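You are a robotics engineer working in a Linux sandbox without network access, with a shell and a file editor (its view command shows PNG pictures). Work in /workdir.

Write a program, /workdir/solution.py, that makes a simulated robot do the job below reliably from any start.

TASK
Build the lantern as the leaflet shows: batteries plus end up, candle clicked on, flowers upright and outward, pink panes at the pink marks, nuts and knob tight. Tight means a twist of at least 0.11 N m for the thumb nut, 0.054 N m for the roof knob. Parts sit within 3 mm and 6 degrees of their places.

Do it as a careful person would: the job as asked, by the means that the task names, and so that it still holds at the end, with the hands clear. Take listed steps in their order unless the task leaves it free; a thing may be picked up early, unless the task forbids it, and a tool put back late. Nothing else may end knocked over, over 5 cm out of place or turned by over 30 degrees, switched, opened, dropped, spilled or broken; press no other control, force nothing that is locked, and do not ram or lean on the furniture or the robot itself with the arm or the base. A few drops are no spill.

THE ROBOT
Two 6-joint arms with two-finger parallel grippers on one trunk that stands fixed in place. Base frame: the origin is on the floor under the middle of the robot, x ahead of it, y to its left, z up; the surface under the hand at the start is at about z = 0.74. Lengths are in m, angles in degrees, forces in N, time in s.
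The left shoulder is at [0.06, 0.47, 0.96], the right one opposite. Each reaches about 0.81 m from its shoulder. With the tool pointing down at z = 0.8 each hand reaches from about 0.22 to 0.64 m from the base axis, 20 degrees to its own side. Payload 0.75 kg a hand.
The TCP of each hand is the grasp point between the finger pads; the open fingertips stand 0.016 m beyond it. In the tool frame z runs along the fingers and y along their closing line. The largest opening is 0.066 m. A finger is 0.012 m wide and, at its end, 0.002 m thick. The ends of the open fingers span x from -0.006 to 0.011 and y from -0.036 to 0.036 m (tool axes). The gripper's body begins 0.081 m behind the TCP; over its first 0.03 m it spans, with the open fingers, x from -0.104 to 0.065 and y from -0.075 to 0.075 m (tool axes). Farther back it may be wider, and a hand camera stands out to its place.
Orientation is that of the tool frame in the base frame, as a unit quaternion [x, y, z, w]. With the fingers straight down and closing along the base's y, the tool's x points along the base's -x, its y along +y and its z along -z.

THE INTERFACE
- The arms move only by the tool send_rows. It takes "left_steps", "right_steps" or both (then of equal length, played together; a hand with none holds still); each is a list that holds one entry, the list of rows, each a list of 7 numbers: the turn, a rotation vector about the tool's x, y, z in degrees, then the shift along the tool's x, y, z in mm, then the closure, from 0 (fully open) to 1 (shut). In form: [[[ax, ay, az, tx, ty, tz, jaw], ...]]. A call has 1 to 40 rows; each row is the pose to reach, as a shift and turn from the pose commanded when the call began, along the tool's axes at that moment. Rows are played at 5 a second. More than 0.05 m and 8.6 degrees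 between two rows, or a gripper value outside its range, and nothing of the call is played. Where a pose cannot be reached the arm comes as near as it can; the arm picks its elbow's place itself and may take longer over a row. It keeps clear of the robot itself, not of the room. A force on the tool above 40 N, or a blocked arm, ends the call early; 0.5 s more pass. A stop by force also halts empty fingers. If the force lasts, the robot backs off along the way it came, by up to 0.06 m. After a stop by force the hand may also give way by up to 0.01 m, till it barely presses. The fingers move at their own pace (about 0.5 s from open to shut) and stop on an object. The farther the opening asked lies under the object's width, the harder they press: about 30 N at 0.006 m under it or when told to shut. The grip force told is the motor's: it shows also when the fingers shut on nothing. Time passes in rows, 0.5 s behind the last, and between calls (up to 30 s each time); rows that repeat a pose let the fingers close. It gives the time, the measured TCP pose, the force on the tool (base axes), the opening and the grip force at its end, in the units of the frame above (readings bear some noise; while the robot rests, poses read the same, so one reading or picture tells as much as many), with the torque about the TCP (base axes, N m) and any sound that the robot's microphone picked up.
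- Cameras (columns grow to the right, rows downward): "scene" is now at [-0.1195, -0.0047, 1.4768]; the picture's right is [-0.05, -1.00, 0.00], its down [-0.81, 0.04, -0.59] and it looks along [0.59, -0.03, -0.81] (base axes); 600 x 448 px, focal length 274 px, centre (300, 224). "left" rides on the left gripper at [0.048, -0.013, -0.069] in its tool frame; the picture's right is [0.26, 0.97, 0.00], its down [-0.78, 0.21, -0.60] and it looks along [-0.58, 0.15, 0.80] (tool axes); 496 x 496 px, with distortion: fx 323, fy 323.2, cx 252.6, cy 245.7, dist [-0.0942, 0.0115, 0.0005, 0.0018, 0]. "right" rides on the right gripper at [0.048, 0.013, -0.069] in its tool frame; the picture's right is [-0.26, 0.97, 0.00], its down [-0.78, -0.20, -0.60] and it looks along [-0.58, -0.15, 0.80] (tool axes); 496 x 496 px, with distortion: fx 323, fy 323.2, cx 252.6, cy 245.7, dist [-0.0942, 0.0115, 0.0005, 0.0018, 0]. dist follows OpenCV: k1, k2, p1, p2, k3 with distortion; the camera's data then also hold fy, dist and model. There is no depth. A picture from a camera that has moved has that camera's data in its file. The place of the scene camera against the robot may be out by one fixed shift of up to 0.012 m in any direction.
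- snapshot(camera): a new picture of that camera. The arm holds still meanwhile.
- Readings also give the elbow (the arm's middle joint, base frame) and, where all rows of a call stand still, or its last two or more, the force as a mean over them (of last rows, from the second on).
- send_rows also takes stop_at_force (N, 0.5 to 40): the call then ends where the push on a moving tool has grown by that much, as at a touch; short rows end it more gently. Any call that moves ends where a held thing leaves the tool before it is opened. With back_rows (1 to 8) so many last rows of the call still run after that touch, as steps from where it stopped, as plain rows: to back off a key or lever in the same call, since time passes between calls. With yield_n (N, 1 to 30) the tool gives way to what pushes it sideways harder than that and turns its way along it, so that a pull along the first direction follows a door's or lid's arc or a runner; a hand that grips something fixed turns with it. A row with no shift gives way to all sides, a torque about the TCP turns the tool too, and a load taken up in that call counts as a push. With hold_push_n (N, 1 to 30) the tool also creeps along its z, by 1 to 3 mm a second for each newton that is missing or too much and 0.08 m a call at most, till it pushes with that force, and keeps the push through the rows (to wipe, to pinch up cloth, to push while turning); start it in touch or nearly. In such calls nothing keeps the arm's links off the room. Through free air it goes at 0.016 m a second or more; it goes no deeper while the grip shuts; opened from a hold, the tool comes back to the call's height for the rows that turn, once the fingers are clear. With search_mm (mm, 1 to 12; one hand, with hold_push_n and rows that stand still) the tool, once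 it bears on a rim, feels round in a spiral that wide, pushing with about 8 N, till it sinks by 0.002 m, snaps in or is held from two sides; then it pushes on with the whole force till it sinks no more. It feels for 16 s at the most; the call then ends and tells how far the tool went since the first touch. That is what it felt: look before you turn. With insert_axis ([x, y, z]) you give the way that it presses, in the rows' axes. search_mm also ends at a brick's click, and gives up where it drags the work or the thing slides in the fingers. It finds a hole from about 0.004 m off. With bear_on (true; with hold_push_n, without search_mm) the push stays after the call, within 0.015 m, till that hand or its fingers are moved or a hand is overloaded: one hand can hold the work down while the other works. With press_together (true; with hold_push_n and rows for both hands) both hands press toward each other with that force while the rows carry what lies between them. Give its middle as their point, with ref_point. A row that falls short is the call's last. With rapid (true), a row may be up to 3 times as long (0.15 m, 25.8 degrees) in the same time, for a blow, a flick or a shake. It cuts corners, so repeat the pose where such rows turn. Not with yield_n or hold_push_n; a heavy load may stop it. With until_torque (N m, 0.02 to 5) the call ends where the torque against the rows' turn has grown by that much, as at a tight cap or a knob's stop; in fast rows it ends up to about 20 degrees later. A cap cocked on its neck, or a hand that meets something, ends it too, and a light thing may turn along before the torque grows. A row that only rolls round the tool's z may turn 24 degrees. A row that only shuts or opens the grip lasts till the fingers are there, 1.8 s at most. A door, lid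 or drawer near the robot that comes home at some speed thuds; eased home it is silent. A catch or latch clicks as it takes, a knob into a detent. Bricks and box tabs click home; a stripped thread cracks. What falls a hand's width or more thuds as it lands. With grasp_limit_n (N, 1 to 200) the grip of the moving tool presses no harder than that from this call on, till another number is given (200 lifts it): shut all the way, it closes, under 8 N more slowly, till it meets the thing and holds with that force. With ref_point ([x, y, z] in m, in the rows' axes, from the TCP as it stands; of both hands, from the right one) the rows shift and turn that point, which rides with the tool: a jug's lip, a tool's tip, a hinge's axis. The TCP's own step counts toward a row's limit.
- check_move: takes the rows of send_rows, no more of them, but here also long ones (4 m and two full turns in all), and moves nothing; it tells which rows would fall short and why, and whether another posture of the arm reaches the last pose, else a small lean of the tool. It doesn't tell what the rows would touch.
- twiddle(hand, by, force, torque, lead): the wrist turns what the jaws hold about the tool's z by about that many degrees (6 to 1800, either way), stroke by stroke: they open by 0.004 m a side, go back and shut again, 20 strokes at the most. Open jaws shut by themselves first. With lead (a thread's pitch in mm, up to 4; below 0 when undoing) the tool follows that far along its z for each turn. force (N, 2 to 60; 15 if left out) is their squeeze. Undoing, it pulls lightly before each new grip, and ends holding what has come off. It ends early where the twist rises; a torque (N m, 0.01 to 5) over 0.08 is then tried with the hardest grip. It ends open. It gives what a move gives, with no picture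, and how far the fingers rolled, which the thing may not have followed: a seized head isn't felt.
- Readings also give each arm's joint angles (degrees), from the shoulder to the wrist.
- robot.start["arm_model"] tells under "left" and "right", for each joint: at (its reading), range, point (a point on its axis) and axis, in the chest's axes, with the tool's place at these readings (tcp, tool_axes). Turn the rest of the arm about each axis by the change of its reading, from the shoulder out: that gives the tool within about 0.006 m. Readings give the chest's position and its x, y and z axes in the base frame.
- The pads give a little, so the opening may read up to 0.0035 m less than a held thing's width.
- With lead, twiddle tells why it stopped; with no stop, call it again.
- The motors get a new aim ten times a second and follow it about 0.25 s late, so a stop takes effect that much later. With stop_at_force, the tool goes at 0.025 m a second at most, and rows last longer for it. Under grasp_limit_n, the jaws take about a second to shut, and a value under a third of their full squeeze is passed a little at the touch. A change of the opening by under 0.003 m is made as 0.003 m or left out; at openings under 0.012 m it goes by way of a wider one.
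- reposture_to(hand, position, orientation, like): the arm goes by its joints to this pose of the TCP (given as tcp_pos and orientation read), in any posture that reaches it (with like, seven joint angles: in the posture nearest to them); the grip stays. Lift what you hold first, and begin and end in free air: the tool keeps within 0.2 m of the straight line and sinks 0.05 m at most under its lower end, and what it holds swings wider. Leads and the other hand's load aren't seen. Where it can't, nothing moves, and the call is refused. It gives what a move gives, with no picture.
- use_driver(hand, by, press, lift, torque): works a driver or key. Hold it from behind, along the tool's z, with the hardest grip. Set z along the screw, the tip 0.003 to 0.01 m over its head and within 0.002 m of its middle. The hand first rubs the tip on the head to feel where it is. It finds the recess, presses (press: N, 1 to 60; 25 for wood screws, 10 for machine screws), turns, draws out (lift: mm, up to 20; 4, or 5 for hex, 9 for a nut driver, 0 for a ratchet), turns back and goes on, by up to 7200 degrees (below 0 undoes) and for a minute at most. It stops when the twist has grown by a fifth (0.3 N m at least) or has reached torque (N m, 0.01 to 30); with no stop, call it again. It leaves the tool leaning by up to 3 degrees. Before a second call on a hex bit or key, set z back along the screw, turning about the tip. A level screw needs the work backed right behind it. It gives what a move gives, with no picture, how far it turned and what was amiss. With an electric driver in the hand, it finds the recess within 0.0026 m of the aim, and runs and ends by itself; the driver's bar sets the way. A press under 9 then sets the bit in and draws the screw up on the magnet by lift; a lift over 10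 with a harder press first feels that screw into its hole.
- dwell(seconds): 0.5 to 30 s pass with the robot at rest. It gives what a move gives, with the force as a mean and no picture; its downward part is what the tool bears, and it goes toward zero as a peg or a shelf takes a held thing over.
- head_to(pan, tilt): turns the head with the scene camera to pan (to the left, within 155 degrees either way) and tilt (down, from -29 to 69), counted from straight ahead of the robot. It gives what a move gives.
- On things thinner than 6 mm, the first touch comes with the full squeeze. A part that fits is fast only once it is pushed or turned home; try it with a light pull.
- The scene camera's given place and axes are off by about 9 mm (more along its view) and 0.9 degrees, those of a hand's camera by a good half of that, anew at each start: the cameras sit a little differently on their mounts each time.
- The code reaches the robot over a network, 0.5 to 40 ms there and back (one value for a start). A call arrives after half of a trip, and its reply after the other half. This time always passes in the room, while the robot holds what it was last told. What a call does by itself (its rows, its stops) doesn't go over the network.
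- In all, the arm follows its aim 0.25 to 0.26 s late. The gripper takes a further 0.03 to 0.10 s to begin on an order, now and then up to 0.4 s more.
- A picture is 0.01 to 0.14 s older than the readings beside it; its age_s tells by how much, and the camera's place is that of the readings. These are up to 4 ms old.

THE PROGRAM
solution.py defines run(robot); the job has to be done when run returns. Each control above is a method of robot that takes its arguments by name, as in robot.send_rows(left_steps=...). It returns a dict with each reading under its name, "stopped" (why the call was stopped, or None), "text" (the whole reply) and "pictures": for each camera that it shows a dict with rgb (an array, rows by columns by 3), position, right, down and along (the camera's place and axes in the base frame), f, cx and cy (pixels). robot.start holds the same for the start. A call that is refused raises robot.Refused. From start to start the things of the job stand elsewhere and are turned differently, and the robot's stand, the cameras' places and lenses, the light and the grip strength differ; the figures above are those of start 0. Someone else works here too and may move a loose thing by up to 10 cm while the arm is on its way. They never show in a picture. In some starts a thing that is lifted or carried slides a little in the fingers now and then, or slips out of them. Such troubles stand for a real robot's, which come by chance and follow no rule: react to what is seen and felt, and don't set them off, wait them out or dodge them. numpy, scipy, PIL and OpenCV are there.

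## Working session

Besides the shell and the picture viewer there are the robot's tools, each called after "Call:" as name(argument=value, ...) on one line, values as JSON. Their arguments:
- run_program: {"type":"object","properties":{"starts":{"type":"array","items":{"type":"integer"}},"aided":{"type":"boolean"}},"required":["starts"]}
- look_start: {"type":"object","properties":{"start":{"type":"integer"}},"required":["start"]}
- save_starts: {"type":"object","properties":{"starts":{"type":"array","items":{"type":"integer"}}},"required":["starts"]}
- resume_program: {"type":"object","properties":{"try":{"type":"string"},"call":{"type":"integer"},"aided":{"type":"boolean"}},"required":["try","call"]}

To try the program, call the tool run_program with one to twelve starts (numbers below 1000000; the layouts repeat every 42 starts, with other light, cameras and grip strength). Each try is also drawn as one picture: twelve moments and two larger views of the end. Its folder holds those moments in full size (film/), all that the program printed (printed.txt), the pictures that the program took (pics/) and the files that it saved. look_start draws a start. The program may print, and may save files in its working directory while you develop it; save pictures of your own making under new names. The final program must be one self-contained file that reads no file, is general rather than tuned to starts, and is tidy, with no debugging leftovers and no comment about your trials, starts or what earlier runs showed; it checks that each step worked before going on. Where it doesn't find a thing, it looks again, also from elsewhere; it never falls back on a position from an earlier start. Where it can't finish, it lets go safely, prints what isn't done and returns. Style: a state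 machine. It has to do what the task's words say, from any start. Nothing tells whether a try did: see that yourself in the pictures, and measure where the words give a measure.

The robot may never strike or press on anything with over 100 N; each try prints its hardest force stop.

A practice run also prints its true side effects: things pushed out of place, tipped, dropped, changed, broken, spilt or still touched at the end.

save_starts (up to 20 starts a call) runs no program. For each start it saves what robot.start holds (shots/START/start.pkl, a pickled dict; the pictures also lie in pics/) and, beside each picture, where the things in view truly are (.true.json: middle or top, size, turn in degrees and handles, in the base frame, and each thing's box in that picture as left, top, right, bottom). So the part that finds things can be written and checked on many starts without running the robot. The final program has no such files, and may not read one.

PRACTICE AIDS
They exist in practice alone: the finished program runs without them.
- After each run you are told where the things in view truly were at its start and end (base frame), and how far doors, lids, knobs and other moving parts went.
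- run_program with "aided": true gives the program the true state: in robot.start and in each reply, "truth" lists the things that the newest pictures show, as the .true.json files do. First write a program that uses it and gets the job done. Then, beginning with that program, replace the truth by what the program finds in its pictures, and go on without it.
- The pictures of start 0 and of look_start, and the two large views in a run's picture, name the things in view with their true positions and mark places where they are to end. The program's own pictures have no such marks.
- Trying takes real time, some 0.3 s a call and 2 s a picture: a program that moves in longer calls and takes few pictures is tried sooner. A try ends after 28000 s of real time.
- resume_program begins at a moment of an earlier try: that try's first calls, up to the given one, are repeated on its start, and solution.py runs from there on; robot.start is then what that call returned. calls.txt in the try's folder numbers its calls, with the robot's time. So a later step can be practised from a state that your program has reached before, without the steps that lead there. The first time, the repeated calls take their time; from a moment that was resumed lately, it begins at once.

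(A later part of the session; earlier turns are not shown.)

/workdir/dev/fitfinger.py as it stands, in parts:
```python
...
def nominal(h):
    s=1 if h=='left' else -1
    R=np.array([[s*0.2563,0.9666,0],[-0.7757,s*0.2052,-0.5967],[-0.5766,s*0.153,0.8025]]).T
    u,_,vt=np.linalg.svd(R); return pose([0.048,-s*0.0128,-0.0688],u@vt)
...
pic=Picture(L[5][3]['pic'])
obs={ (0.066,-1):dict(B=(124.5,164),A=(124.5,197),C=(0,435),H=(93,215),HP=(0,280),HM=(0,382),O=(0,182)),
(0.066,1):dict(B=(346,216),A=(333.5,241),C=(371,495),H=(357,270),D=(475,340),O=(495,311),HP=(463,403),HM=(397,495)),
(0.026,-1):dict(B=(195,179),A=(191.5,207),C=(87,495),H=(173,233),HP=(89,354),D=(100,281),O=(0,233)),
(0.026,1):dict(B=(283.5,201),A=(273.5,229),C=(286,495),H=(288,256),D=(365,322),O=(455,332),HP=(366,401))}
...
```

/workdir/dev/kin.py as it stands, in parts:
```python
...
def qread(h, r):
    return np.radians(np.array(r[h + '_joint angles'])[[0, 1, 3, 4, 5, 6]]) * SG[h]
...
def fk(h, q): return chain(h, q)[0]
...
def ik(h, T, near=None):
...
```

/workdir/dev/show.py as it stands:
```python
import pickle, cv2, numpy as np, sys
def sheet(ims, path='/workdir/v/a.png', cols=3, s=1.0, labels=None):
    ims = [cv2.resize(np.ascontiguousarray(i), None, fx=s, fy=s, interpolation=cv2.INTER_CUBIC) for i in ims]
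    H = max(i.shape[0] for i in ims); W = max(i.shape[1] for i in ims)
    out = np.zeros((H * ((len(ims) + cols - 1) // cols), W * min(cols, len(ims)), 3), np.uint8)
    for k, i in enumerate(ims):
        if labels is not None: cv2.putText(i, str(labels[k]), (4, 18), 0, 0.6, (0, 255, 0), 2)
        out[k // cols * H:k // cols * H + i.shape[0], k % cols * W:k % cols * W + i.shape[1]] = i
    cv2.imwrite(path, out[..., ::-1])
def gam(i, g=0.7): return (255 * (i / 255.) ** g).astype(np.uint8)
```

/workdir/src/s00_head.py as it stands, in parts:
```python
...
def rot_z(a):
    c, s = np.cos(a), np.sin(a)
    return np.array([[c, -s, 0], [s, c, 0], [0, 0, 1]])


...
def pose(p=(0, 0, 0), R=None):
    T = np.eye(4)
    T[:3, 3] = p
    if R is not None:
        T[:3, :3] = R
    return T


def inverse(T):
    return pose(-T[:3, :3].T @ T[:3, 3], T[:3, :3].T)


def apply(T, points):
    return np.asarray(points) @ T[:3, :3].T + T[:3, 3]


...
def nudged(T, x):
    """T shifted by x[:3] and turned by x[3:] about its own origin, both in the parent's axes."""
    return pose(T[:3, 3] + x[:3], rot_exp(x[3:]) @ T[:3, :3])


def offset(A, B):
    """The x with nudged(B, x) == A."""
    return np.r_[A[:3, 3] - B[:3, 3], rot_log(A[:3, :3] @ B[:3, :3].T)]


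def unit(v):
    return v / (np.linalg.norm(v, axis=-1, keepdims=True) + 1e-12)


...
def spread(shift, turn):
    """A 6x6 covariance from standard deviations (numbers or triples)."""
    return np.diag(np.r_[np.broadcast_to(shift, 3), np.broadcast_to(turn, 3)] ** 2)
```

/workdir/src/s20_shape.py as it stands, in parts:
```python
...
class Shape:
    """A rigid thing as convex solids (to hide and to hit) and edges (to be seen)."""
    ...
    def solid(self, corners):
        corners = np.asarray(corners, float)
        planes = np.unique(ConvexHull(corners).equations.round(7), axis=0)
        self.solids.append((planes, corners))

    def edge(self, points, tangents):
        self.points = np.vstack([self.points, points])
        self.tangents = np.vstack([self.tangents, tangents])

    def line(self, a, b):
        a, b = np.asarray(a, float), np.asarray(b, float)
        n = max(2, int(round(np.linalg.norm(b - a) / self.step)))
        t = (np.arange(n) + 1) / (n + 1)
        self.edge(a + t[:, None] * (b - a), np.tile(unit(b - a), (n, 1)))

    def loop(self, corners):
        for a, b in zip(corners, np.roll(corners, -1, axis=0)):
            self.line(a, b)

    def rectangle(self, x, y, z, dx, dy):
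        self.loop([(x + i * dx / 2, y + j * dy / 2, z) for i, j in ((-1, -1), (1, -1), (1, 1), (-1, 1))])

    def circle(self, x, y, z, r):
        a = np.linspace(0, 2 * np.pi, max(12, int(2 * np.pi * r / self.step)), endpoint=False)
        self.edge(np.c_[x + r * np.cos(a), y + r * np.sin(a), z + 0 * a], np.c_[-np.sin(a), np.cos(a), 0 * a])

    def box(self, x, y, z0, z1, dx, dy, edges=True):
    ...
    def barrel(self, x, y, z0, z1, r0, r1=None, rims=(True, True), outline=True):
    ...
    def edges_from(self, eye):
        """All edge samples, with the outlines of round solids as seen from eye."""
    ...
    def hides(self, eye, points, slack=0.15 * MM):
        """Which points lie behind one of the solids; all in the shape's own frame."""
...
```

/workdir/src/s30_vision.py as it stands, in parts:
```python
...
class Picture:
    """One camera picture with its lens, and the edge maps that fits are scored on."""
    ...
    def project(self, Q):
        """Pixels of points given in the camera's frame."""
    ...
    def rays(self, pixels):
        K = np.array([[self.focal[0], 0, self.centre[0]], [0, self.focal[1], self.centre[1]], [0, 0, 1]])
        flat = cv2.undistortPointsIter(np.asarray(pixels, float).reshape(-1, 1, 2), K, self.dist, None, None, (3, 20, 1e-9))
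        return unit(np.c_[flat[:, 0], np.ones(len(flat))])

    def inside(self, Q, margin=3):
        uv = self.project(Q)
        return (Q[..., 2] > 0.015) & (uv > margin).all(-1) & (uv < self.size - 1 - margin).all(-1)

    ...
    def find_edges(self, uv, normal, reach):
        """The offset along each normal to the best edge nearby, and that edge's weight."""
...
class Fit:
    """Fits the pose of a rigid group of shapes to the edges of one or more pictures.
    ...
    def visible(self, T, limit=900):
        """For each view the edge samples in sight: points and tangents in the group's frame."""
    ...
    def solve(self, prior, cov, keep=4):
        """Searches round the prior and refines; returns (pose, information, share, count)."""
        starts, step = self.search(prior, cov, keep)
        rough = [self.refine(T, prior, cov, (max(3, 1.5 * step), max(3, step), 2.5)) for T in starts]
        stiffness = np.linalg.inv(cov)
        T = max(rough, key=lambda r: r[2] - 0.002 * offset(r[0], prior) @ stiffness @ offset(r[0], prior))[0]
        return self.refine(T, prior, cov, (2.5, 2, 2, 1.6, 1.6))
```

```bash
cd /workdir/dev; cat >> fitfinger.py <<'EOF'
print('----')
names=['A','B','H','C','D','O','HP','HM']
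def pts(v):
    P=dict(A=v[0:3],B=v[3:6],H=v[6:9])
    for i,k in enumerate(['C','D','O','HP','HM']): P[k]=np.r_[v[9+2*i:11+2*i],-0.035]
    P['B2']=P['B']+[0,v[19],0]
    return P
LINES=dict(C=('A','C'),D=('B','D'),O=('B2','O'),HP=('H','HP'),HM=('H','HM'),T=('A','B'))
def place(p,g,s): return np.array([p[0],s*(g/2+p[1]),p[2]])
def res(x):
    X=nudged(nominal('left'),x[:6]); P=pts(x[6:]); r=[]
    for (g,s),o in obs.items():
        Q={k:apply(inverse(X),place(p,g,s)) for k,p in P.items()}
        for k in o:
            if k in 'ABH': r+=list(pic.project(Q[k])-o[k])
            else:
                n=unit(np.cross(Q[LINES[k][0]],Q[LINES[k][1]])); r.append(323*n@pic.rays([o[k]])[0])
    return np.r_[r,x[:3]/0.003,x[3:6]/0.005,(x[25]-0.0012)/0.0002]
v0=[-.005,0,.016,.006,0,.016,0.002,0.002,-0.005,-.014,.003,.02,.003,.02,.015,.01,.003,-.005,.003,.0012]
x=least_squares(res,[0]*6+v0,x_scale=1e-3).x
print(x[:6],np.abs(res(x)).max()); print({k:(p*1000).round(1) for k,p in pts(x[6:]).items()})
v=x[6:].copy()
def samples(v,g):
    P=pts(v);out=[];tan=[]
    for s in(-1,1):
        for k,(a,b) in LINES.items():
            a,b=place(P[a],g,s),place(P[b],g,s); t=np.linspace(.06,.9,24)[:,None] if k!='T' else np.linspace(.15,.85,10)[:,None]
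            out.append(a+t*(b-a));tan.append(np.tile(unit(b-a),(len(t),1)))
    return np.vstack(out),np.vstack(tan)
cams=[]
for st in (4,9,0):
    L=pickle.load(open(f'../runs/008_start{st}/log.pkl','rb'))
    for h,ns in (('left',(6,10,14,18)),('right',(8,12,16,20))):
        cams.append((h,[(Picture(L[n-1][3]['pic']),L[n-1][3][h+'_finger_gap']) for n in ns]))
for st in range(48):
    if st in(4,9,0): continue
    d=pickle.load(open(f'../shots/{st}/start.pkl','rb'))
    for h in HANDS: cams.append((h,[(Picture(d['pictures'][h]),d[h+'_finger_gap'])]))
def shape(v,g):
    S=Shape(); S.edge(*samples(v,g)); return S
Xs=[]
for h,ims in cams:
    p,g=ims[0]
    T,info,sh,n=Fit([(p,nominal(h),[])],[(shape(v,g),np.eye(4))]).solve(np.eye(4),spread(0.004,0.005))
    Xs.append(inverse(T)@nominal(h)); p.maps={}
for it,reach in enumerate((4,3,2,2,1.6)):
    N=20+6*len(cams); H=np.zeros((N,N)); b=np.zeros(N); rms=[]
    for c,(h,ims) in enumerate(cams):
        for p,g in ims:
            def uvf(v,X): return p.project(apply(inverse(X),samples(v,g)[0]))
            P,D=samples(v,g); uv=uvf(v,Xs[c]); t=unit(p.project(apply(inverse(Xs[c]),P+1e-5*D))-uv); n=t@[[0,1],[-1,0]]
            gap,w=p.find_edges(uv,n,reach); w=w*p.inside(apply(inverse(Xs[c]),P))/(1+(gap/(0.4*reach))**2)**2*(1 if len(ims)>1 else 0.3)
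            J=[((uvf(v+1e-6*e,Xs[c])-uv)*n).sum(1)/1e-6 for e in np.eye(20)]+[((uvf(v,nudged(Xs[c],1e-6*e))-uv)*n).sum(1)/1e-6 for e in np.eye(6)]
            J=np.array(J).T; idx=np.r_[0:20,20+6*c:26+6*c]
            H[np.ix_(idx,idx)]+=(J.T*w)@J; b[idx]+=(J.T*w)@gap; rms.append((np.sqrt((w*gap**2).sum()/w.sum()),w.mean()))
        S=np.linalg.inv(spread(0.003,0.005)); i=slice(20+6*c,26+6*c); H[i,i]+=S; b[i]-=S@offset(Xs[c],nominal(h))
    H[:20,:20]+=np.eye(20)*1e4
    x=np.linalg.solve(H,b); v+=x[:20]; Xs=[nudged(X,x[20+6*c:26+6*c]) for c,X in enumerate(Xs)]
    print(reach,np.mean(rms[:24],0),np.mean(rms[24:],0))
print({k:(p*1000).round(2) for k,p in pts(v).items()})
E=np.array([offset(X,nominal(h)) for X,(h,_) in zip(Xs,cams)])*[1e3,1e3,1e3,57.3,57.3,57.3]
print(E[:6]); print('mean',E.mean(0),'sd',E.std(0),'max',np.abs(E).max(0))
Ec=np.array([nominal(h)[:3,:3].T@e[:3] for e,(h,_) in zip(E,cams)]); print('cam axes sd',Ec.std(0))
pickle.dump((v,Xs[:6]),open('finger.pkl','wb'))
EOF
time python3 fitfinger.py | sed -n '/----/,$p'
```

```text
----
[ 0.      0.0051 -0.     -0.0019  0.     -0.0002] 2.631212348851477
{'A': array([-3.6, -0.2, 14.6]), 'B': array([ 5.9,  0.3, 15.4]), 'H': array([-0.9,  2.2, -2.1]), 'C': array([-22. ,   4.9, -35. ]), 'D': array([ 15. ,   6.1, -35. ]), 'O': array([ 14.6,  25.6, -35. ]), 'HP': array([  6. ,   5.5, -35. ]), 'HM': array([-13. ,   5.6, -35. ]), 'B2': array([ 5.9,  1.5, 15.4])}
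4 [0.6039 0.6066] [0.4419 0.1813]
3 [0.2731 0.7354] [0.2558 0.1931]
2 [0.2092 0.704 ] [0.2046 0.1838]
2 [0.2066 0.7064] [0.2041 0.1839]
1.6 [0.1891 0.6717] [0.1866 0.1754]
{'A': array([-1.62, -0.08, 16.68]), 'B': array([ 8.2 ,  0.04, 16.9 ]), 'H': array([ 1.9 ,  1.86, -0.74]), 'C': array([-20.14,   5.06, -35.  ]), 'D': array([ 18.09,   5.55, -35.  ]), 'O': array([ 18.51,  24.72, -35.  ]), 'HP': array([  8.63,   5.32, -35.  ]), 'HM': array([-10.28,   5.17, -35.  ]), 'B2': array([ 8.2 ,  1.71, 16.9 ])}
[[-0.021   3.2084  6.7235  0.1388 -0.167  -0.0497]
 [-0.0052 -0.901   0.4403 -0.267  -0.2311 -0.0617]
 [ 2.4266  5.5609  1.7412  0.0242 -0.1258  0.1536]
 [ 2.4822  5.811   6.4588  0.0561 -0.4924 -0.0947]
 [-2.1494  3.005   8.824  -0.1827  0.2816  0.1775]
 [ 7.4878  5.2441 -3.1335 -0.0423  0.2546  0.1566]]
mean [ 0.      0.2679 -0.     -0.0134  0.      0.0036] sd [4.458  2.8578 5.0159 0.191  0.1478 0.2086] max [ 8.6538  9.2777 10.2048  0.5821  0.4924  0.6601]
cam axes sd [2.9328 3.237  5.8445]
real	0m21.427s
user	0m28.940s
sys	0m2.271s
```

```bash
cd /workdir/dev; cat > fitkit.py <<'EOF'
import sys; sys.path.insert(0,'../src')
from s30_vision import *
import pickle
from show import sheet,gam
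np.set_printoptions(precision=3,suppress=True,linewidth=200)
def finger_shape(gap):
    S=Shape()
    for s in(-1,1):
        f=lambda pts:[(x*MM,s*(gap/2+y*MM),z*MM) for x,y,z in pts]
        S.solid(f([(-1.6,0,16.7),(8.2,0,16.7),(-1.6,1.7,16.7),(8.2,1.7,16.7),(-25,6.3,-48),(-25,30,-48),(21,6.8,-48),(21,30,-48)]))
        S.solid(f([(x,y,z) for x in(-25,28) for y in(6.5,36) for z in(-45,-85)]))
    return S
def nominal(h):
    s=1 if h=='left' else -1
    R=np.array([[s*0.2563,0.9666,0],[-0.7757,s*0.2052,-0.5967],[-0.5766,s*0.153,0.8025]]).T
    u,_,vt=np.linalg.svd(R); return pose([0.048,-s*0.0128,-0.0688],u@vt)
G=dict(bx=485,by=0,b=150,bh=20,rs=51,pk=24,pd=4,cx=25,cy=43,cd=4,mx=70,mw=10,ml=50,rr=3,rt=157,rth=147,fh=3.8,fr=36,rkx=330,rky=0,rkw=32,rkl=86,rkh=12,rko=25.5,rkr=8.5,m0=270,m1=600,m2=-420,m3=390,gw=5,gd=5,pb=4,pw=22,fw=132,fz=20,ph=120)
def build(g):
    g={k:v*MM for k,v in g.items()}; S=Shape(4*MM); z=0.751; x,y=g['bx'],g['by']; t=z+g['bh']
    S.box(x,y,z,t,g['b'],g['b']); S.rectangle(x,y,t,g['cx'],g['cy'])
    for i in(-1,1):
        S.rectangle(x+i*g['mx'],y,t+0.2*MM,g['mw'],g['ml'])
        for j in(-1,1):
            a,b=x+i*g['rs'],y+j*g['rs']; S.rectangle(a,b,t,g['pk'],g['pk']); S.barrel(a,b,t,z+g['rt'],g['rr'],rims=(False,True))
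            S.circle(0.39+i*g['rs'],0.3+j*g['rs'],z+g['fz'],g['fh'])
        S.circle(g['rkx'],g['rky']+i*g['rko'],z+g['rkh'],g['rkr'])
    S.box(g['rkx'],g['rky'],z,z+g['rkh'],g['rkw'],g['rkl'])
    S.box(0.39,0.3,z+g['fz']-0.006,z+g['fz'],g['fw'],g['fw']); S.circle(0.39,0.3,z+g['fz'],g['fr'])
    S.step=12*MM; S.rectangle((g['m0']+g['m1'])/2,(g['m2']+g['m3'])/2,z,g['m1']-g['m0'],g['m3']-g['m2']); S.step=4*MM
    for k in range(4):
        c=np.array([0.545,0.15+0.06*k,0]); h=g['pw']/2; w=g['gw']/2; d=h-g['gd']
        S.box(c[0],c[1],z,z+g['ph'],g['pw'],g['pw'],edges=False); S.circle(c[0],c[1],z+g['ph'],g['pb'])
        ring=np.vstack([np.array([(h,-h,0),(h,-w,0),(d,-w,0),(d,w,0),(h,w,0)])@rot_z(q*np.pi/2).T for q in range(4)])+c
        S.loop(ring+[0,0,z+g['ph']])
        for p in ring[::5]: S.line(p+[0,0,z],p+[0,0,z+g['ph']])
    return S
def clutter():
    S=Shape()
    for x in(0.483,0.553):
        for y in(-0.18,-0.31): S.box(x,y,0.751,0.864,0.008,0.087,False); S.box(x,y,0.751,0.765,0.025,0.07,False)
    S.barrel(0.405,-0.245,0.751,0.83,0.027);S.barrel(0.405,-0.15,0.751,0.797,0.025);S.barrel(0.312,0.159,0.751,0.785,0.046,0.02)
    return S
def draw(p,views,group,T,col=(255,0,0)):
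    im=gam(p.rgb).copy(); im=cv2.resize(im,None,fx=2,fy=2,interpolation=cv2.INTER_CUBIC)
    P,D=Fit(views,group).visible(T,3000)[0]
    for u in p.project(apply(inverse(views[0][1])@T,P)): cv2.circle(im,tuple(np.int32((u*2+0.5)*16)),14,col,-1,16,4)
    return im
if __name__=='__main__':
    v,Xs=pickle.load(open('finger.pkl','rb')); X=dict(left=Xs[0],right=Xs[1])
    L=pickle.load(open('../runs/007_start4/log.pkl','rb')); S=build(G); items=[]; CL=clutter(); FS=finger_shape(0.066)
    for n,l in enumerate(L):
        if l[0]!='snap' or l[1]=='scene': continue
        p=Picture(l[3]['pic']); h=l[1]
        if n+1 in(6,9,13,73,75,77,80,101,104): continue
        C=p.told; f=Fit([(p,np.eye(4),[(FS,inverse(X[h])),(CL,inverse(C))])],[(S,inverse(C))])
        T,info,sh,cnt=f.solve(np.eye(4),spread(0.006,0.04),8); p.maps={}
        C=inverse(inverse(C)@np.eye(4))@inverse(T); print(n+1,h,round(sh,2),cnt,offset(C,p.told)*[1e3,1e3,1e3,57.3,57.3,57.3])
        items.append([n+1,h,p,C,l[3]])
    keys=list(G); free=[k for k in keys if k not in('pd','cd','rth','fz','ph')]
    for it,reach in enumerate((6,5,4,3,2.5,2,2,1.6)):
        K=len(free);N=K+6*len(items);H=np.zeros((N,N));b=np.zeros(N);S=build(G);Sd=[build({**G,k:G[k]+1e-3}) for k in free];st=[]
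        for c,(n,h,p,C,r) in enumerate(items):
            eye=C[:3,3];P,D=S.edges_from(eye);Ci=inverse(C);keep=p.inside(apply(Ci,P))&~S.hides(eye,P)&~CL.hides(eye,P)&(np.linalg.norm(np.cross(unit(P-eye),D),axis=1)>0.2)
            B=X[h]@Ci; keep&=~FS.hides(apply(B,eye),apply(B,P),-1*MM)
            P,D=P[keep],D[keep];uv=p.project(apply(Ci,P));nn=unit(p.project(apply(Ci,P+1e-5*D))-uv)@[[0,1],[-1,0]]
            gap,w=p.find_edges(uv,nn,reach);w0=w;w=w/(1+(gap/(0.35*reach))**2)**2;J=[]
            for s in Sd:
                P2=s.edges_from(eye)[0]
                J.append(((p.project(apply(Ci,P2[keep]))-uv)*nn).sum(1)/1e-3 if len(P2)==len(keep) else 0*gap)
            J+=[((p.project(apply(inverse(nudged(C,1e-6*e)),P))-uv)*nn).sum(1)/1e-6 for e in np.eye(6)]
            J=np.array(J).T;idx=np.r_[0:K,K+6*c:K+6+6*c];H[np.ix_(idx,idx)]+=(J.T*w)@J;b[idx]+=(J.T*w)@gap;st.append((np.sqrt((w*gap**2).sum()/w.sum()),w.mean()))
            items[c][4]['info']=(J[:,K:].T*w)@J[:,K:]
        H[:K,:K]+=np.eye(K)*0.1;H[K:,K:]+=np.eye(N-K)*100;x=np.linalg.solve(H,b)
        for k,d in zip(free,x): G[k]+=d+1e-4
        for c,i in enumerate(items): i[3]=nudged(i[3],x[K+6*c:K+6+6*c])
        print(reach,np.mean(st,0))
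    print({k:round(float(v),2) for k,v in G.items()})
    for (n,h,p,C,r),s in zip(items,st):
        Tt=C@inverse(X[h]);Tr=p.told@inverse(nominal(h));e=offset(Tt,Tr)
        print(n,h,np.round(s,2),e*[1e3,1e3,1e3,57.3,57.3,57.3],'tool axes',Tr[:3,:3].T@e[:3]*1e3,Tr[:3,:3].T@e[3:]*57.3)
    pickle.dump((G,[(n,h,C,p.told,{k:v for k,v in r.items() if k!='pic'}) for n,h,p,C,r in items]),open('kit.pkl','wb'))
    S=build(G);sheet([draw(p,[(p,C,[(FS,C@inverse(X[h])),(CL,np.eye(4))])],[(S,np.eye(4))],np.eye(4)) for n,h,p,C,r in items if n in(24,39,88,63)],cols=2,s=0.8)
EOF
time python3 fitkit.py
```

```text
17 left 0.46 778 [ 4.138  2.742 -4.172  0.037 -0.197  0.263]
21 left 0.52 850 [ 5.209  3.537 -3.182  0.097 -0.077  0.147]
24 left 0.4 900 [ 0.668  1.202 -2.049 -0.401  0.076  0.96 ]
27 left 0.44 892 [5.36  1.553 0.978 0.805 0.443 0.352]
31 left 0.52 900 [ 8.792  3.196 -6.201 -0.079  0.057 -0.041]
35 left 0.66 512 [-3.7    0.515 -5.981  0.13  -0.231  0.278]
39 left 0.58 575 [ 0.617  4.004 -6.39  -0.19  -0.184 -0.123]
43 left 0.49 679 [ 3.387 -0.747 -3.258  0.4    0.008  0.347]
47 left 0.63 590 [ 2.932  8.068 -1.623 -0.407  0.209 -0.557]
51 left 0.63 870 [-2.013  4.367 -6.197 -0.183 -0.2    0.208]
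55 left 0.69 883 [ 1.282  3.899 -5.868 -0.073 -0.166  0.172]
59 left 0.4 900 [ 1.602  2.925 -1.104  0.129  0.26   0.766]
63 left 0.39 846 [-1.284  3.019 -0.846  0.888 -0.269  0.751]
67 left 0.53 900 [ 3.688 -2.383 -7.004  0.133 -0.219  0.406]
84 right 0.43 900 [ 5.217 -6.062 10.917  5.894  0.573  0.371]
88 right 0.39 900 [-1.705  1.018  0.004  3.069  3.003  1.27 ]
91 right 0.33 810 [ 7.647  2.591 17.394  3.713  1.41   1.052]
94 right 0.28 900 [ 5.875  1.612  6.414  5.172 -2.509  0.037]
98 right 0.48 900 [-5.165 -7.08   2.996  2.444  2.742  0.278]
108 right 0.45 900 [ 4.443 -7.212  3.913  4.647 -1.64  -1.658]
112 right 0.41 900 [ 3.231 -1.452  4.564  3.587 -3.695 -1.492]
116 right 0.4 900 [ 4.873 -7.007  0.225  4.76  -2.392 -1.028]
6 [0.825 0.576]
5 [0.665 0.586]
4 [0.555 0.566]
3 [0.447 0.527]
2.5 [0.385 0.508]
2 [0.324 0.475]
2 [0.316 0.486]
1.6 [0.271 0.45 ]
{'bx': 481.75, 'by': -0.82, 'b': 150.98, 'bh': 20.61, 'rs': 50.5, 'pk': 23.56, 'pd': 4.0, 'cx': 25.07, 'cy': 43.23, 'cd': 4.0, 'mx': 67.6, 'mw': 10.34, 'ml': 50.8, 'rr': 2.82, 'rt': 154.08, 'rth': 147.0, 'fh': 3.46, 'fr': 36.11, 'rkx': 330.12, 'rky': -0.86, 'rkw': 30.25, 'rkl': 84.75, 'rkh': 12.74, 'rko': 25.23, 'rkr': 7.73, 'm0': 269.66, 'm1': 595.51, 'm2': -417.94, 'm3': 389.73, 'gw': 4.83, 'gd': 4.91, 'pb': 3.52, 'pw': 21.57, 'fw': 132.0, 'fz': 20.0, 'ph': 120.0}
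17 left [0.22 0.58] [ 0.403  1.722  0.825 -0.011  0.03   0.13 ] tool axes [ 0.646  1.291 -1.313] [ 0.011 -0.02  -0.132]
21 left [0.24 0.56] [-0.806 -0.043 -0.061  0.179 -0.103  0.142] tool axes [ 0.675 -0.389 -0.217] [-0.235  0.02  -0.084]
24 left [0.32 0.38] [ 0.796 -0.265  1.041  0.066  0.073  0.358] tool axes [ 0.267 -0.919 -0.934] [ 0.031 -0.062 -0.364]
27 left [0.27 0.47] [1.33  2.278 1.878 0.244 0.106 0.223] tool axes [ 0.755  1.066 -2.962] [-0.083  0.164 -0.295]
31 left [0.28 0.47] [-1.476  2.307 -0.891  0.073 -0.051  0.092] tool axes [ 2.788  0.413 -0.597] [-0.12   0.034 -0.026]
35 left [0.24 0.55] [-0.169  0.286  0.666  0.096 -0.08   0.161] tool axes [ 0.128  0.278 -0.678] [ 0.052 -0.133 -0.145]
39 left [0.18 0.63] [-0.496  0.94   0.317  0.032  0.002  0.06 ] tool axes [ 0.483  0.891 -0.45 ] [-0.042  0.001 -0.054]
43 left [0.28 0.39] [-1.094  1.332 -0.024  0.09  -0.211 -0.001] tool axes [ 1.495 -0.328 -0.793] [-0.208 -0.019  0.094]
47 left [0.25 0.51] [-1.242  1.519  0.899 -0.109  0.227 -0.367] tool axes [ 2.1    0.47  -0.162] [ 0.145 -0.202  0.369]
51 left [0.21 0.62] [-1.263  0.968  0.369 -0.001 -0.12   0.159] tool axes [1.616 0.18  0.157] [-0.006 -0.116 -0.162]
55 left [0.21 0.59] [-1.875  1.168 -0.264  0.073 -0.118  0.142] tool axes [ 2.133  0.529 -0.343] [-0.147 -0.072 -0.113]
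59 left [0.29 0.35] [0.946 7.34  8.59  0.7   0.391 0.114] tool axes [  2.631   2.593 -10.72 ] [ 0.153  0.771 -0.197]
63 left [0.29 0.42] [-0.729  1.059  4.291  0.602  0.333  0.225] tool axes [ 2.634 -0.175 -3.62 ] [-0.034  0.658 -0.3  ]
67 left [0.27 0.48] [-1.043  0.566 -1.186  0.266 -0.12   0.309] tool axes [ 1.455 -0.757  0.352] [-0.356  0.205 -0.106]
84 right [0.25 0.45] [ 0.922  0.189 13.166  5.849  0.325  0.327] tool axes [ -2.46    3.797 -12.4  ] [-4.978 -3.019 -0.724]
88 right [0.31 0.35] [-8.1    1.192  1.109  3.336  3.957  1.86 ] tool axes [ 5.816  4.393 -3.889] [-5.218  1.426 -0.99 ]
91 right [0.29 0.41] [ 0.502  0.657 13.856  5.725  0.726  1.431] tool axes [  4.855   2.175 -12.821] [-1.483  5.578 -1.424]
94 right [0.37 0.19] [ 4.707  2.403 16.008  4.798 -1.999 -0.572] tool axes [ -9.389   4.385 -13.297] [-0.639 -4.867 -1.802]
98 right [0.27 0.49] [-7.586 -4.75   2.687  2.13   3.027 -0.052] tool axes [ 5.634  1.68  -7.264] [-3.17   0.427  1.863]
108 right [0.27 0.43] [ 5.434 -5.179  9.47   4.488 -1.855 -1.57 ] tool axes [ -0.457  -6.274 -10.318] [ 1.427 -4.797  1.   ]
112 right [0.34 0.26] [ 2.668  1.547 11.435  3.232 -4.    -1.982] tool axes [-6.735 -2.164 -9.499] [ 3.743 -4.027  0.393]
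116 right [0.33 0.31] [ 5.428 -8.578 10.383  4.404 -2.625 -1.042] tool axes [  3.535  -7.256 -12.072] [ 2.641 -4.486  0.521]
real	0m14.420s
user	0m19.804s
sys	0m0.521s
```

View /workdir/v/a.png

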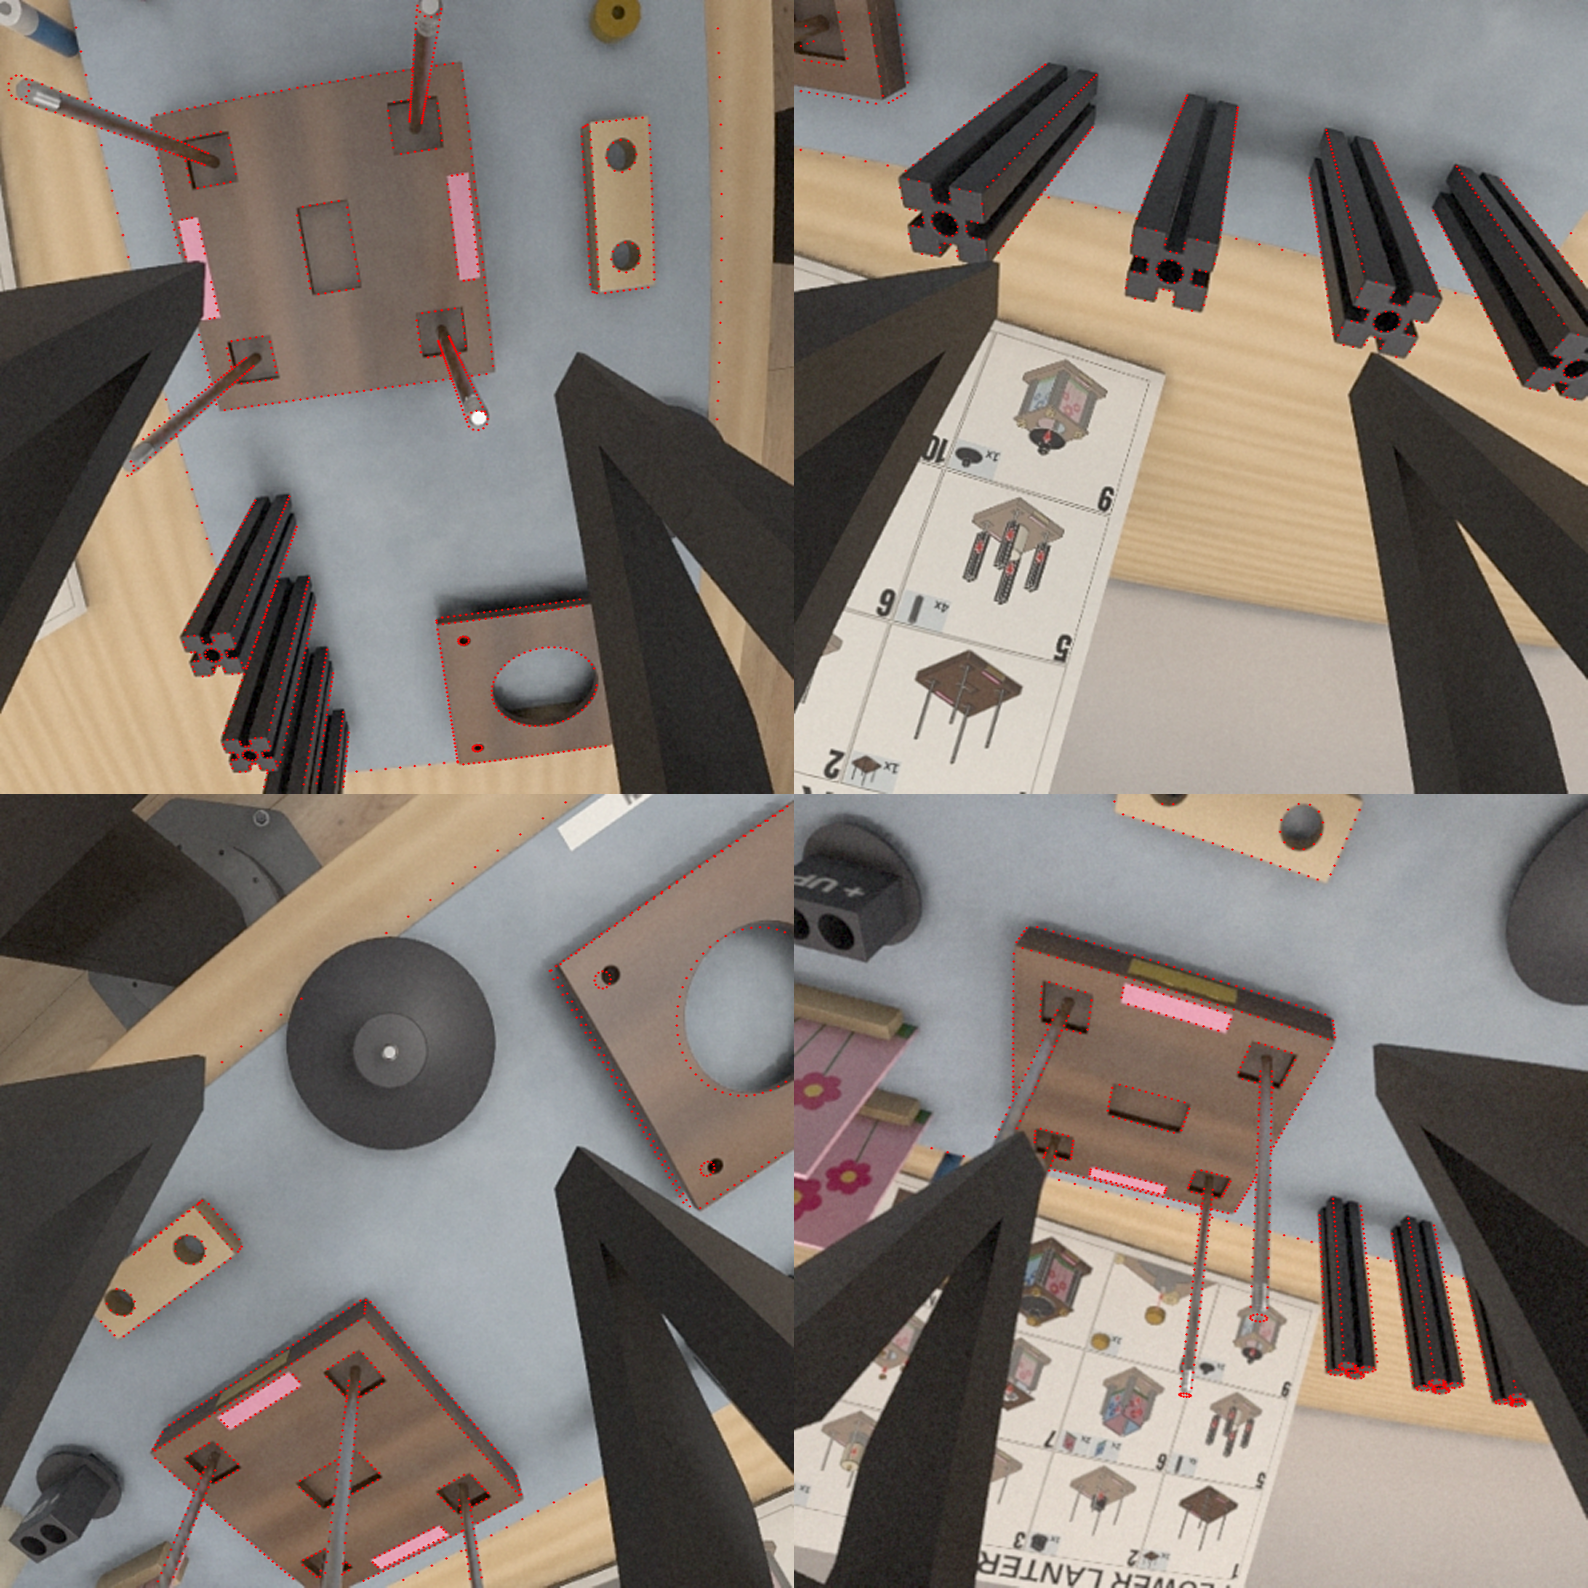

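```bash
cd /workdir/dev; sed -i "s/^G=dict(.*/G=dict(bx=480,by=0,b=150,bh=20,rs=50,pk=23.4,pd=4,cx=25,cy=43,cd=4,mx=67,mw=10,ml=50,rr=2.9,rt=152,rth=147,fh=3.5,fr=36,rkx=330,rky=0,rkw=30,rkl=84,rkh=12,rko=25,rkr=7.7,m0=275,m1=595,m2=-415,m3=390,gw=4.8,gd=5,pb=3.5,pw=22,fw=132,fz=20,ph=120)/" fitkit.py; python3 fitkit.py | tail -24 | cut -c1-900
```

```text
1.6 [0.228 0.549]
{'bx': 480.11, 'by': -0.33, 'b': 149.8, 'bh': 21.63, 'rs': 50.06, 'pk': 23.37, 'pd': 4.0, 'cx': 25.11, 'cy': 42.91, 'cd': 4.0, 'mx': 67.03, 'mw': 10.25, 'ml': 50.4, 'rr': 2.83, 'rt': 152.7, 'rth': 147.0, 'fh': 3.64, 'fr': 36.04, 'rkx': 329.98, 'rky': -0.4, 'rkw': 29.81, 'rkl': 83.91, 'rkh': 13.52, 'rko': 25.02, 'rkr': 7.7, 'm0': 275.8, 'm1': 594.26, 'm2': -408.15, 'm3': 389.81, 'gw': 4.81, 'gd': 4.88, 'pb': 3.48, 'pw': 21.52, 'fw': 131.85, 'fz': 20.0, 'ph': 120.0}
17 left [0.21 0.62] [-0.515  1.091  0.347  0.094  0.029  0.165] tool axes [ 1.029  0.382 -0.608] [-0.076  0.035 -0.173]
21 left [0.22 0.59] [-0.64   0.662 -0.669  0.153 -0.08   0.056] tool axes [1.022 0.146 0.48 ] [-0.181  0.008 -0.009]
24 left [0.23 0.57] [0.069 0.252 0.233 0.107 0.083 0.151] tool axes [-0.166  0.014 -0.308] [-0.063 -0.079 -0.176]
27 left [0.2  0.59] [-0.183  1.213  0.3    0.036  0.036  0.226] tool axes [ 0.994  0.023 -0.779] [-0.065 -0.041 -0.218]
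31 left [0.24 0.53] [-1.293  1.667 -0.762  0.173 -0.009  0.112] tool axes [ 2.194  0.118 -0.45 ] [-0.155  0.136 -0.002]
35 left [0.24 0.57] [-0.147  0.26   0.704  0.095 -0.062  0.168] tool axes [ 0.145  0.243 -0.711] [ 0.042 -0.121 -0.157]
39 left [0.18 0.69] [-0.525  0.965  0.332  0.011 -0.021  0.075] tool axes [ 0.511  0.913 -0.471] [-0.025 -0.025 -0.07 ]
43 left [0.19 0.61] [-0.77   1.353  0.229 -0.013 -0.007  0.184] tool axes [ 1.306  0.028 -0.877] [-0.077  0.039 -0.163]
47 left [0.19 0.67] [-0.558  1.22   0.107  0.067  0.11  -0.105] tool axes [1.236 0.259 0.465] [0.002 0.024 0.165]
51 left [0.19 0.68] [-1.206  0.998  0.341 -0.017 -0.104  0.154] tool axes [1.576 0.237 0.168] [ 0.013 -0.109 -0.15 ]
55 left [0.2  0.61] [-1.727  1.16  -0.302  0.078 -0.099  0.137] tool axes [ 2.01   0.559 -0.259] [-0.143 -0.053 -0.106]
59 left [0.24 0.51] [-0.775  0.785 -0.032 -0.075 -0.02   0.289] tool axes [ 0.864 -0.578 -0.371] [-0.125 -0.077 -0.26 ]
63 left [0.22 0.6 ] [-1.02   0.694  0.156  0.115  0.005  0.197] tool axes [ 1.164 -0.345  0.27 ] [ 0.002  0.078 -0.214]
67 left [0.23 0.56] [-0.941  1.488 -0.658  0.138 -0.017  0.195] tool axes [ 1.816 -0.161 -0.456] [-0.171  0.133 -0.104]
84 right [0.22 0.55] [-0.385  1.563 11.898  5.915  0.184  0.245] tool axes [ -2.026   5.181 -10.64 ] [-4.942 -3.189 -0.699]
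88 right [0.24 0.51] [-8.159  1.105  0.764  3.468  3.999  1.986] tool axes [ 5.995  4.431 -3.578] [-5.38   1.371 -1.066]
91 right [0.23 0.54] [-1.146  0.848 12.177  5.844  0.599  1.483] tool axes [  5.201   0.613 -11.085] [-1.625  5.635 -1.522]
94 right [0.34 0.19] [ 6.801 -9.344 16.136  4.899 -0.85  -0.81 ] tool axes [ -1.061  -1.181 -19.784] [-1.537 -4.679 -1.063]
98 right [0.26 0.5 ] [-7.145 -2.987  1.486  2.159  2.907 -0.116] tool axes [ 4.748  2.816 -5.631] [-3.064  0.346  1.902]
108 right [0.24 0.48] [ 4.729 -1.696  8.641  4.482 -1.931 -1.589] tool axes [-3.056 -4.866 -8.178] [ 1.504 -4.807  0.985]
112 right [0.25 0.45] [ 6.357 -4.71   7.296  3.685 -3.68  -1.681] tool axes [-0.173 -7.137 -8.054] [ 3.243 -4.399  0.29 ]
116 right [0.26 0.44] [ 5.001 -3.724  8.597  4.475 -2.811 -0.809] tool axes [-0.193 -6.205 -8.616] [ 2.717 -4.598  0.245]
```

```bash
cd /workdir/dev; cat > fitarm0.py <<'EOF'
import pickle,sys
sys.path.insert(0,'../src')
import kin
from fitkit import *
from scipy.optimize import least_squares
G,items=pickle.load(open('kit.pkl','rb')); v,Xs=pickle.load(open('finger.pkl','rb')); X=dict(left=Xs[0],right=Xs[1])
for h in HANDS:
    it=[i for i in items if i[1]==h and i[0]!=94]
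    qs=[kin.ik(h,i[3]@inverse(nominal(h)),kin.qread(h,i[4])) for i in it]
    for i,q in zip(it,qs):
        qt=kin.ik(h,i[2]@inverse(X[h]),q)
        print(i[0],np.degrees(q).round(0),None if qt is None else np.degrees(qt-q).round(2), np.degrees(q-kin.qread(h,i[4])).round(2))
    def res(x):
        return np.r_[np.concatenate([offset(kin.fk(h,q+x[:6])@nudged(np.eye(4),x[6:12]),i[2]@inverse(X[h]))*[1e3,1e3,1e3,300,300,300] for i,q in zip(it,qs)]),x[6:12]*[1e2,1e2,1e2,30,30,30]]
    x=least_squares(res,np.zeros(12)).x; print(np.degrees(x[:6]),x[6:9]*1e3,np.degrees(x[9:])); print(res(x)[:-6].reshape(-1,6).round(2))
EOF
python3 fitarm0.py
```

```text
17 [-42.  33.  67. -16.  72.   2.] [ 0.02 -0.24  0.33  0.07 -0.04 -0.15] [ 0.09  0.24 -0.41 -0.04  0.2  -0.05]
21 [-66.  42.  55.  21.  81. -41.] [-0.08 -0.09  0.32  0.15 -0.06 -0.19] [ 0.09  0.03 -0.19 -0.02 -0.03 -0.  ]
24 [ -43.   44.   43.  -17.   82. -109.] [ 0.01  0.07 -0.19  0.06  0.2  -0.21] [-0.01  0.28 -0.58  0.    0.33 -0.13]
27 [-29.  35.  69. -32.  76.  49.] [ 0.1  -0.23  0.35  0.   -0.12 -0.07] [-0.    0.2  -0.44 -0.12  0.17 -0.07]
31 [-67.  10. 112.  38.  37. -46.] [-0.14 -0.17  0.39  0.25  0.11 -0.4 ] [ 0.09  0.06 -0.18 -0.07 -0.1   0.13]
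35 [-19.  46.  48. -19.  91. -68.] [-0.01 -0.18  0.17  0.1  -0.08 -0.17] [ 0.06  0.27 -0.52 -0.06  0.28 -0.07]
39 [-29.  31.  71.   2.  69. -26.] [ 0.05 -0.22  0.31  0.03 -0.1  -0.03] [ 0.03  0.1  -0.26 -0.13  0.16  0.  ]
43 [-26.   7. 106.  -4.  37.  42.] [ 0.09 -0.25  0.29  0.06 -0.06 -0.13] [-0.04  0.11 -0.19 -0.26  0.17  0.13]
47 [-50.  50.  44.  40. 101.   1.] [ 0.04 -0.42  0.77 -0.04 -0.27 -0.04] [ 0.02  0.42 -0.88 -0.03  0.29  0.23]
51 [-25.  23.  85.  -3.  91.   6.] [ 0.06 -0.37  0.51 -0.   -0.24 -0.09] [-0.03  0.24 -0.42 -0.13  0.18  0.03]
55 [-47. -14. 135.  21.  48. -42.] [-0.24 -0.32  0.4   0.26  0.06 -0.52] [ 0.1   0.03 -0.16 -0.08  0.06  0.17]
59 [  5.  -6. 130. -30.  57.  99.] [ 0.22 -0.19  0.24 -0.12 -0.07  0.02] [-0.07  0.07 -0.27 -0.1   0.15 -0.07]
63 [-49.  29.  78.  -3.  92.   2.] [-0.04 -0.19  0.3  -0.01 -0.04 -0.24] [ 0.11  0.18 -0.43 -0.01  0.2   0.11]
67 [-51. -39. 158.  -0.  27.  12.] [-0.23 -0.37  0.27  0.72  0.2  -0.94] [ 0.23  0.05 -0.12 -0.4  -0.06  0.46]
[ 0.08  -0.082  0.235 -0.047 -0.102 -0.026] [ 0.564 -0.171 -0.668] [-0.089 -0.051 -0.   ]
[[ 0.04  0.15 -0.21 -0.25 -0.23  0.01]
 [ 0.16  0.19  0.59 -0.4   0.32  0.15]
 [ 0.17  0.11  0.16 -0.11  0.3  -0.23]
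 [-0.12  0.3  -0.28 -0.2  -0.2  -0.04]
 [ 0.44 -0.07  0.25 -0.71  0.09 -0.02]
 [-0.08  0.1  -0.25 -0.11  0.88 -0.28]
 [-0.45 -0.23 -0.29  0.28  0.19  0.29]
 [-0.37  0.13 -0.62 -0.14 -0.11 -0.18]
 [ 0.01 -0.52 -0.07 -0.1  -0.62  0.46]
 [ 0.35 -0.27  0.04  0.28  0.41 -0.29]
 [ 0.33 -0.22 -0.07 -0.1   0.55 -0.1 ]
 [-0.47  0.25 -0.24  0.13  0.02 -0.41]
 [ 0.57  0.28  0.25 -0.44 -0.22 -0.52]
 [-0.03  0.02 -0.14 -0.76  0.01 -0.14]]
84 [41. 33. 68. 19. 71. -0.] [-1.56 -2.49  3.45  5.77 -3.3  -4.5 ] [-0.02  0.06 -0.1  -0.08  0.03 -0.03]
88 [ 66.  42.  54. -21.  81.  39.] [-1.01 -2.65  3.67  5.19 -3.47 -2.66] [-0.07 -0.02  0.05 -0.06 -0.05  0.03]
91 [ 43.  44.  43.  17.  82. 105.] [-1.56 -3.22  5.07  5.63 -4.06 -4.54] [-0.05 -0.04  0.1  -0.1  -0.    0.04]
98 [ 68.  11. 111. -39.  38.  42.] [-0.72 -1.74  1.46  4.71 -1.88 -2.55] [-0.05 -0.03  0.04  0.02 -0.05 -0.02]
108 [ 23.   2. 120.  29.  47. -73.] [-2.26 -1.63  1.83  6.36 -1.83 -5.5 ] [-0.06  0.04 -0.08 -0.05  0.08  0.03]
112 [ -1.  -5. 129.  30.  55. -96.] [-3.24 -1.24  1.37  5.75 -1.16 -5.97] [ 0.06  0.06 -0.08 -0.05 -0.02  0.09]
116 [  8.   9. 104.  26.  58. -90.] [-2.48 -1.25  1.62  6.06 -1.76 -5.44] [-0.    0.06 -0.03  0.   -0.03  0.06]
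[-1.393 -1.017  1.2    5.313 -2.249 -3.774] [ 2.964 -0.323 -3.667] [-0.148 -0.391 -0.   ]
[[ 1.65  0.44  0.78 -0.63  0.07 -0.51]
 [ 1.72  0.55  0.36 -1.34  0.    2.35]
 [ 2.02  5.15  3.32 -3.15 -0.98  0.21]
 [ 0.8  -3.94 -2.74 -0.66  0.87  1.89]
 [ 0.64 -0.66  0.11 -1.04  0.81 -1.06]
 [ 0.54  3.    0.58 -0.17  1.4  -1.38]
 [ 0.56  1.56  1.73 -0.1   0.75 -0.88]]
```

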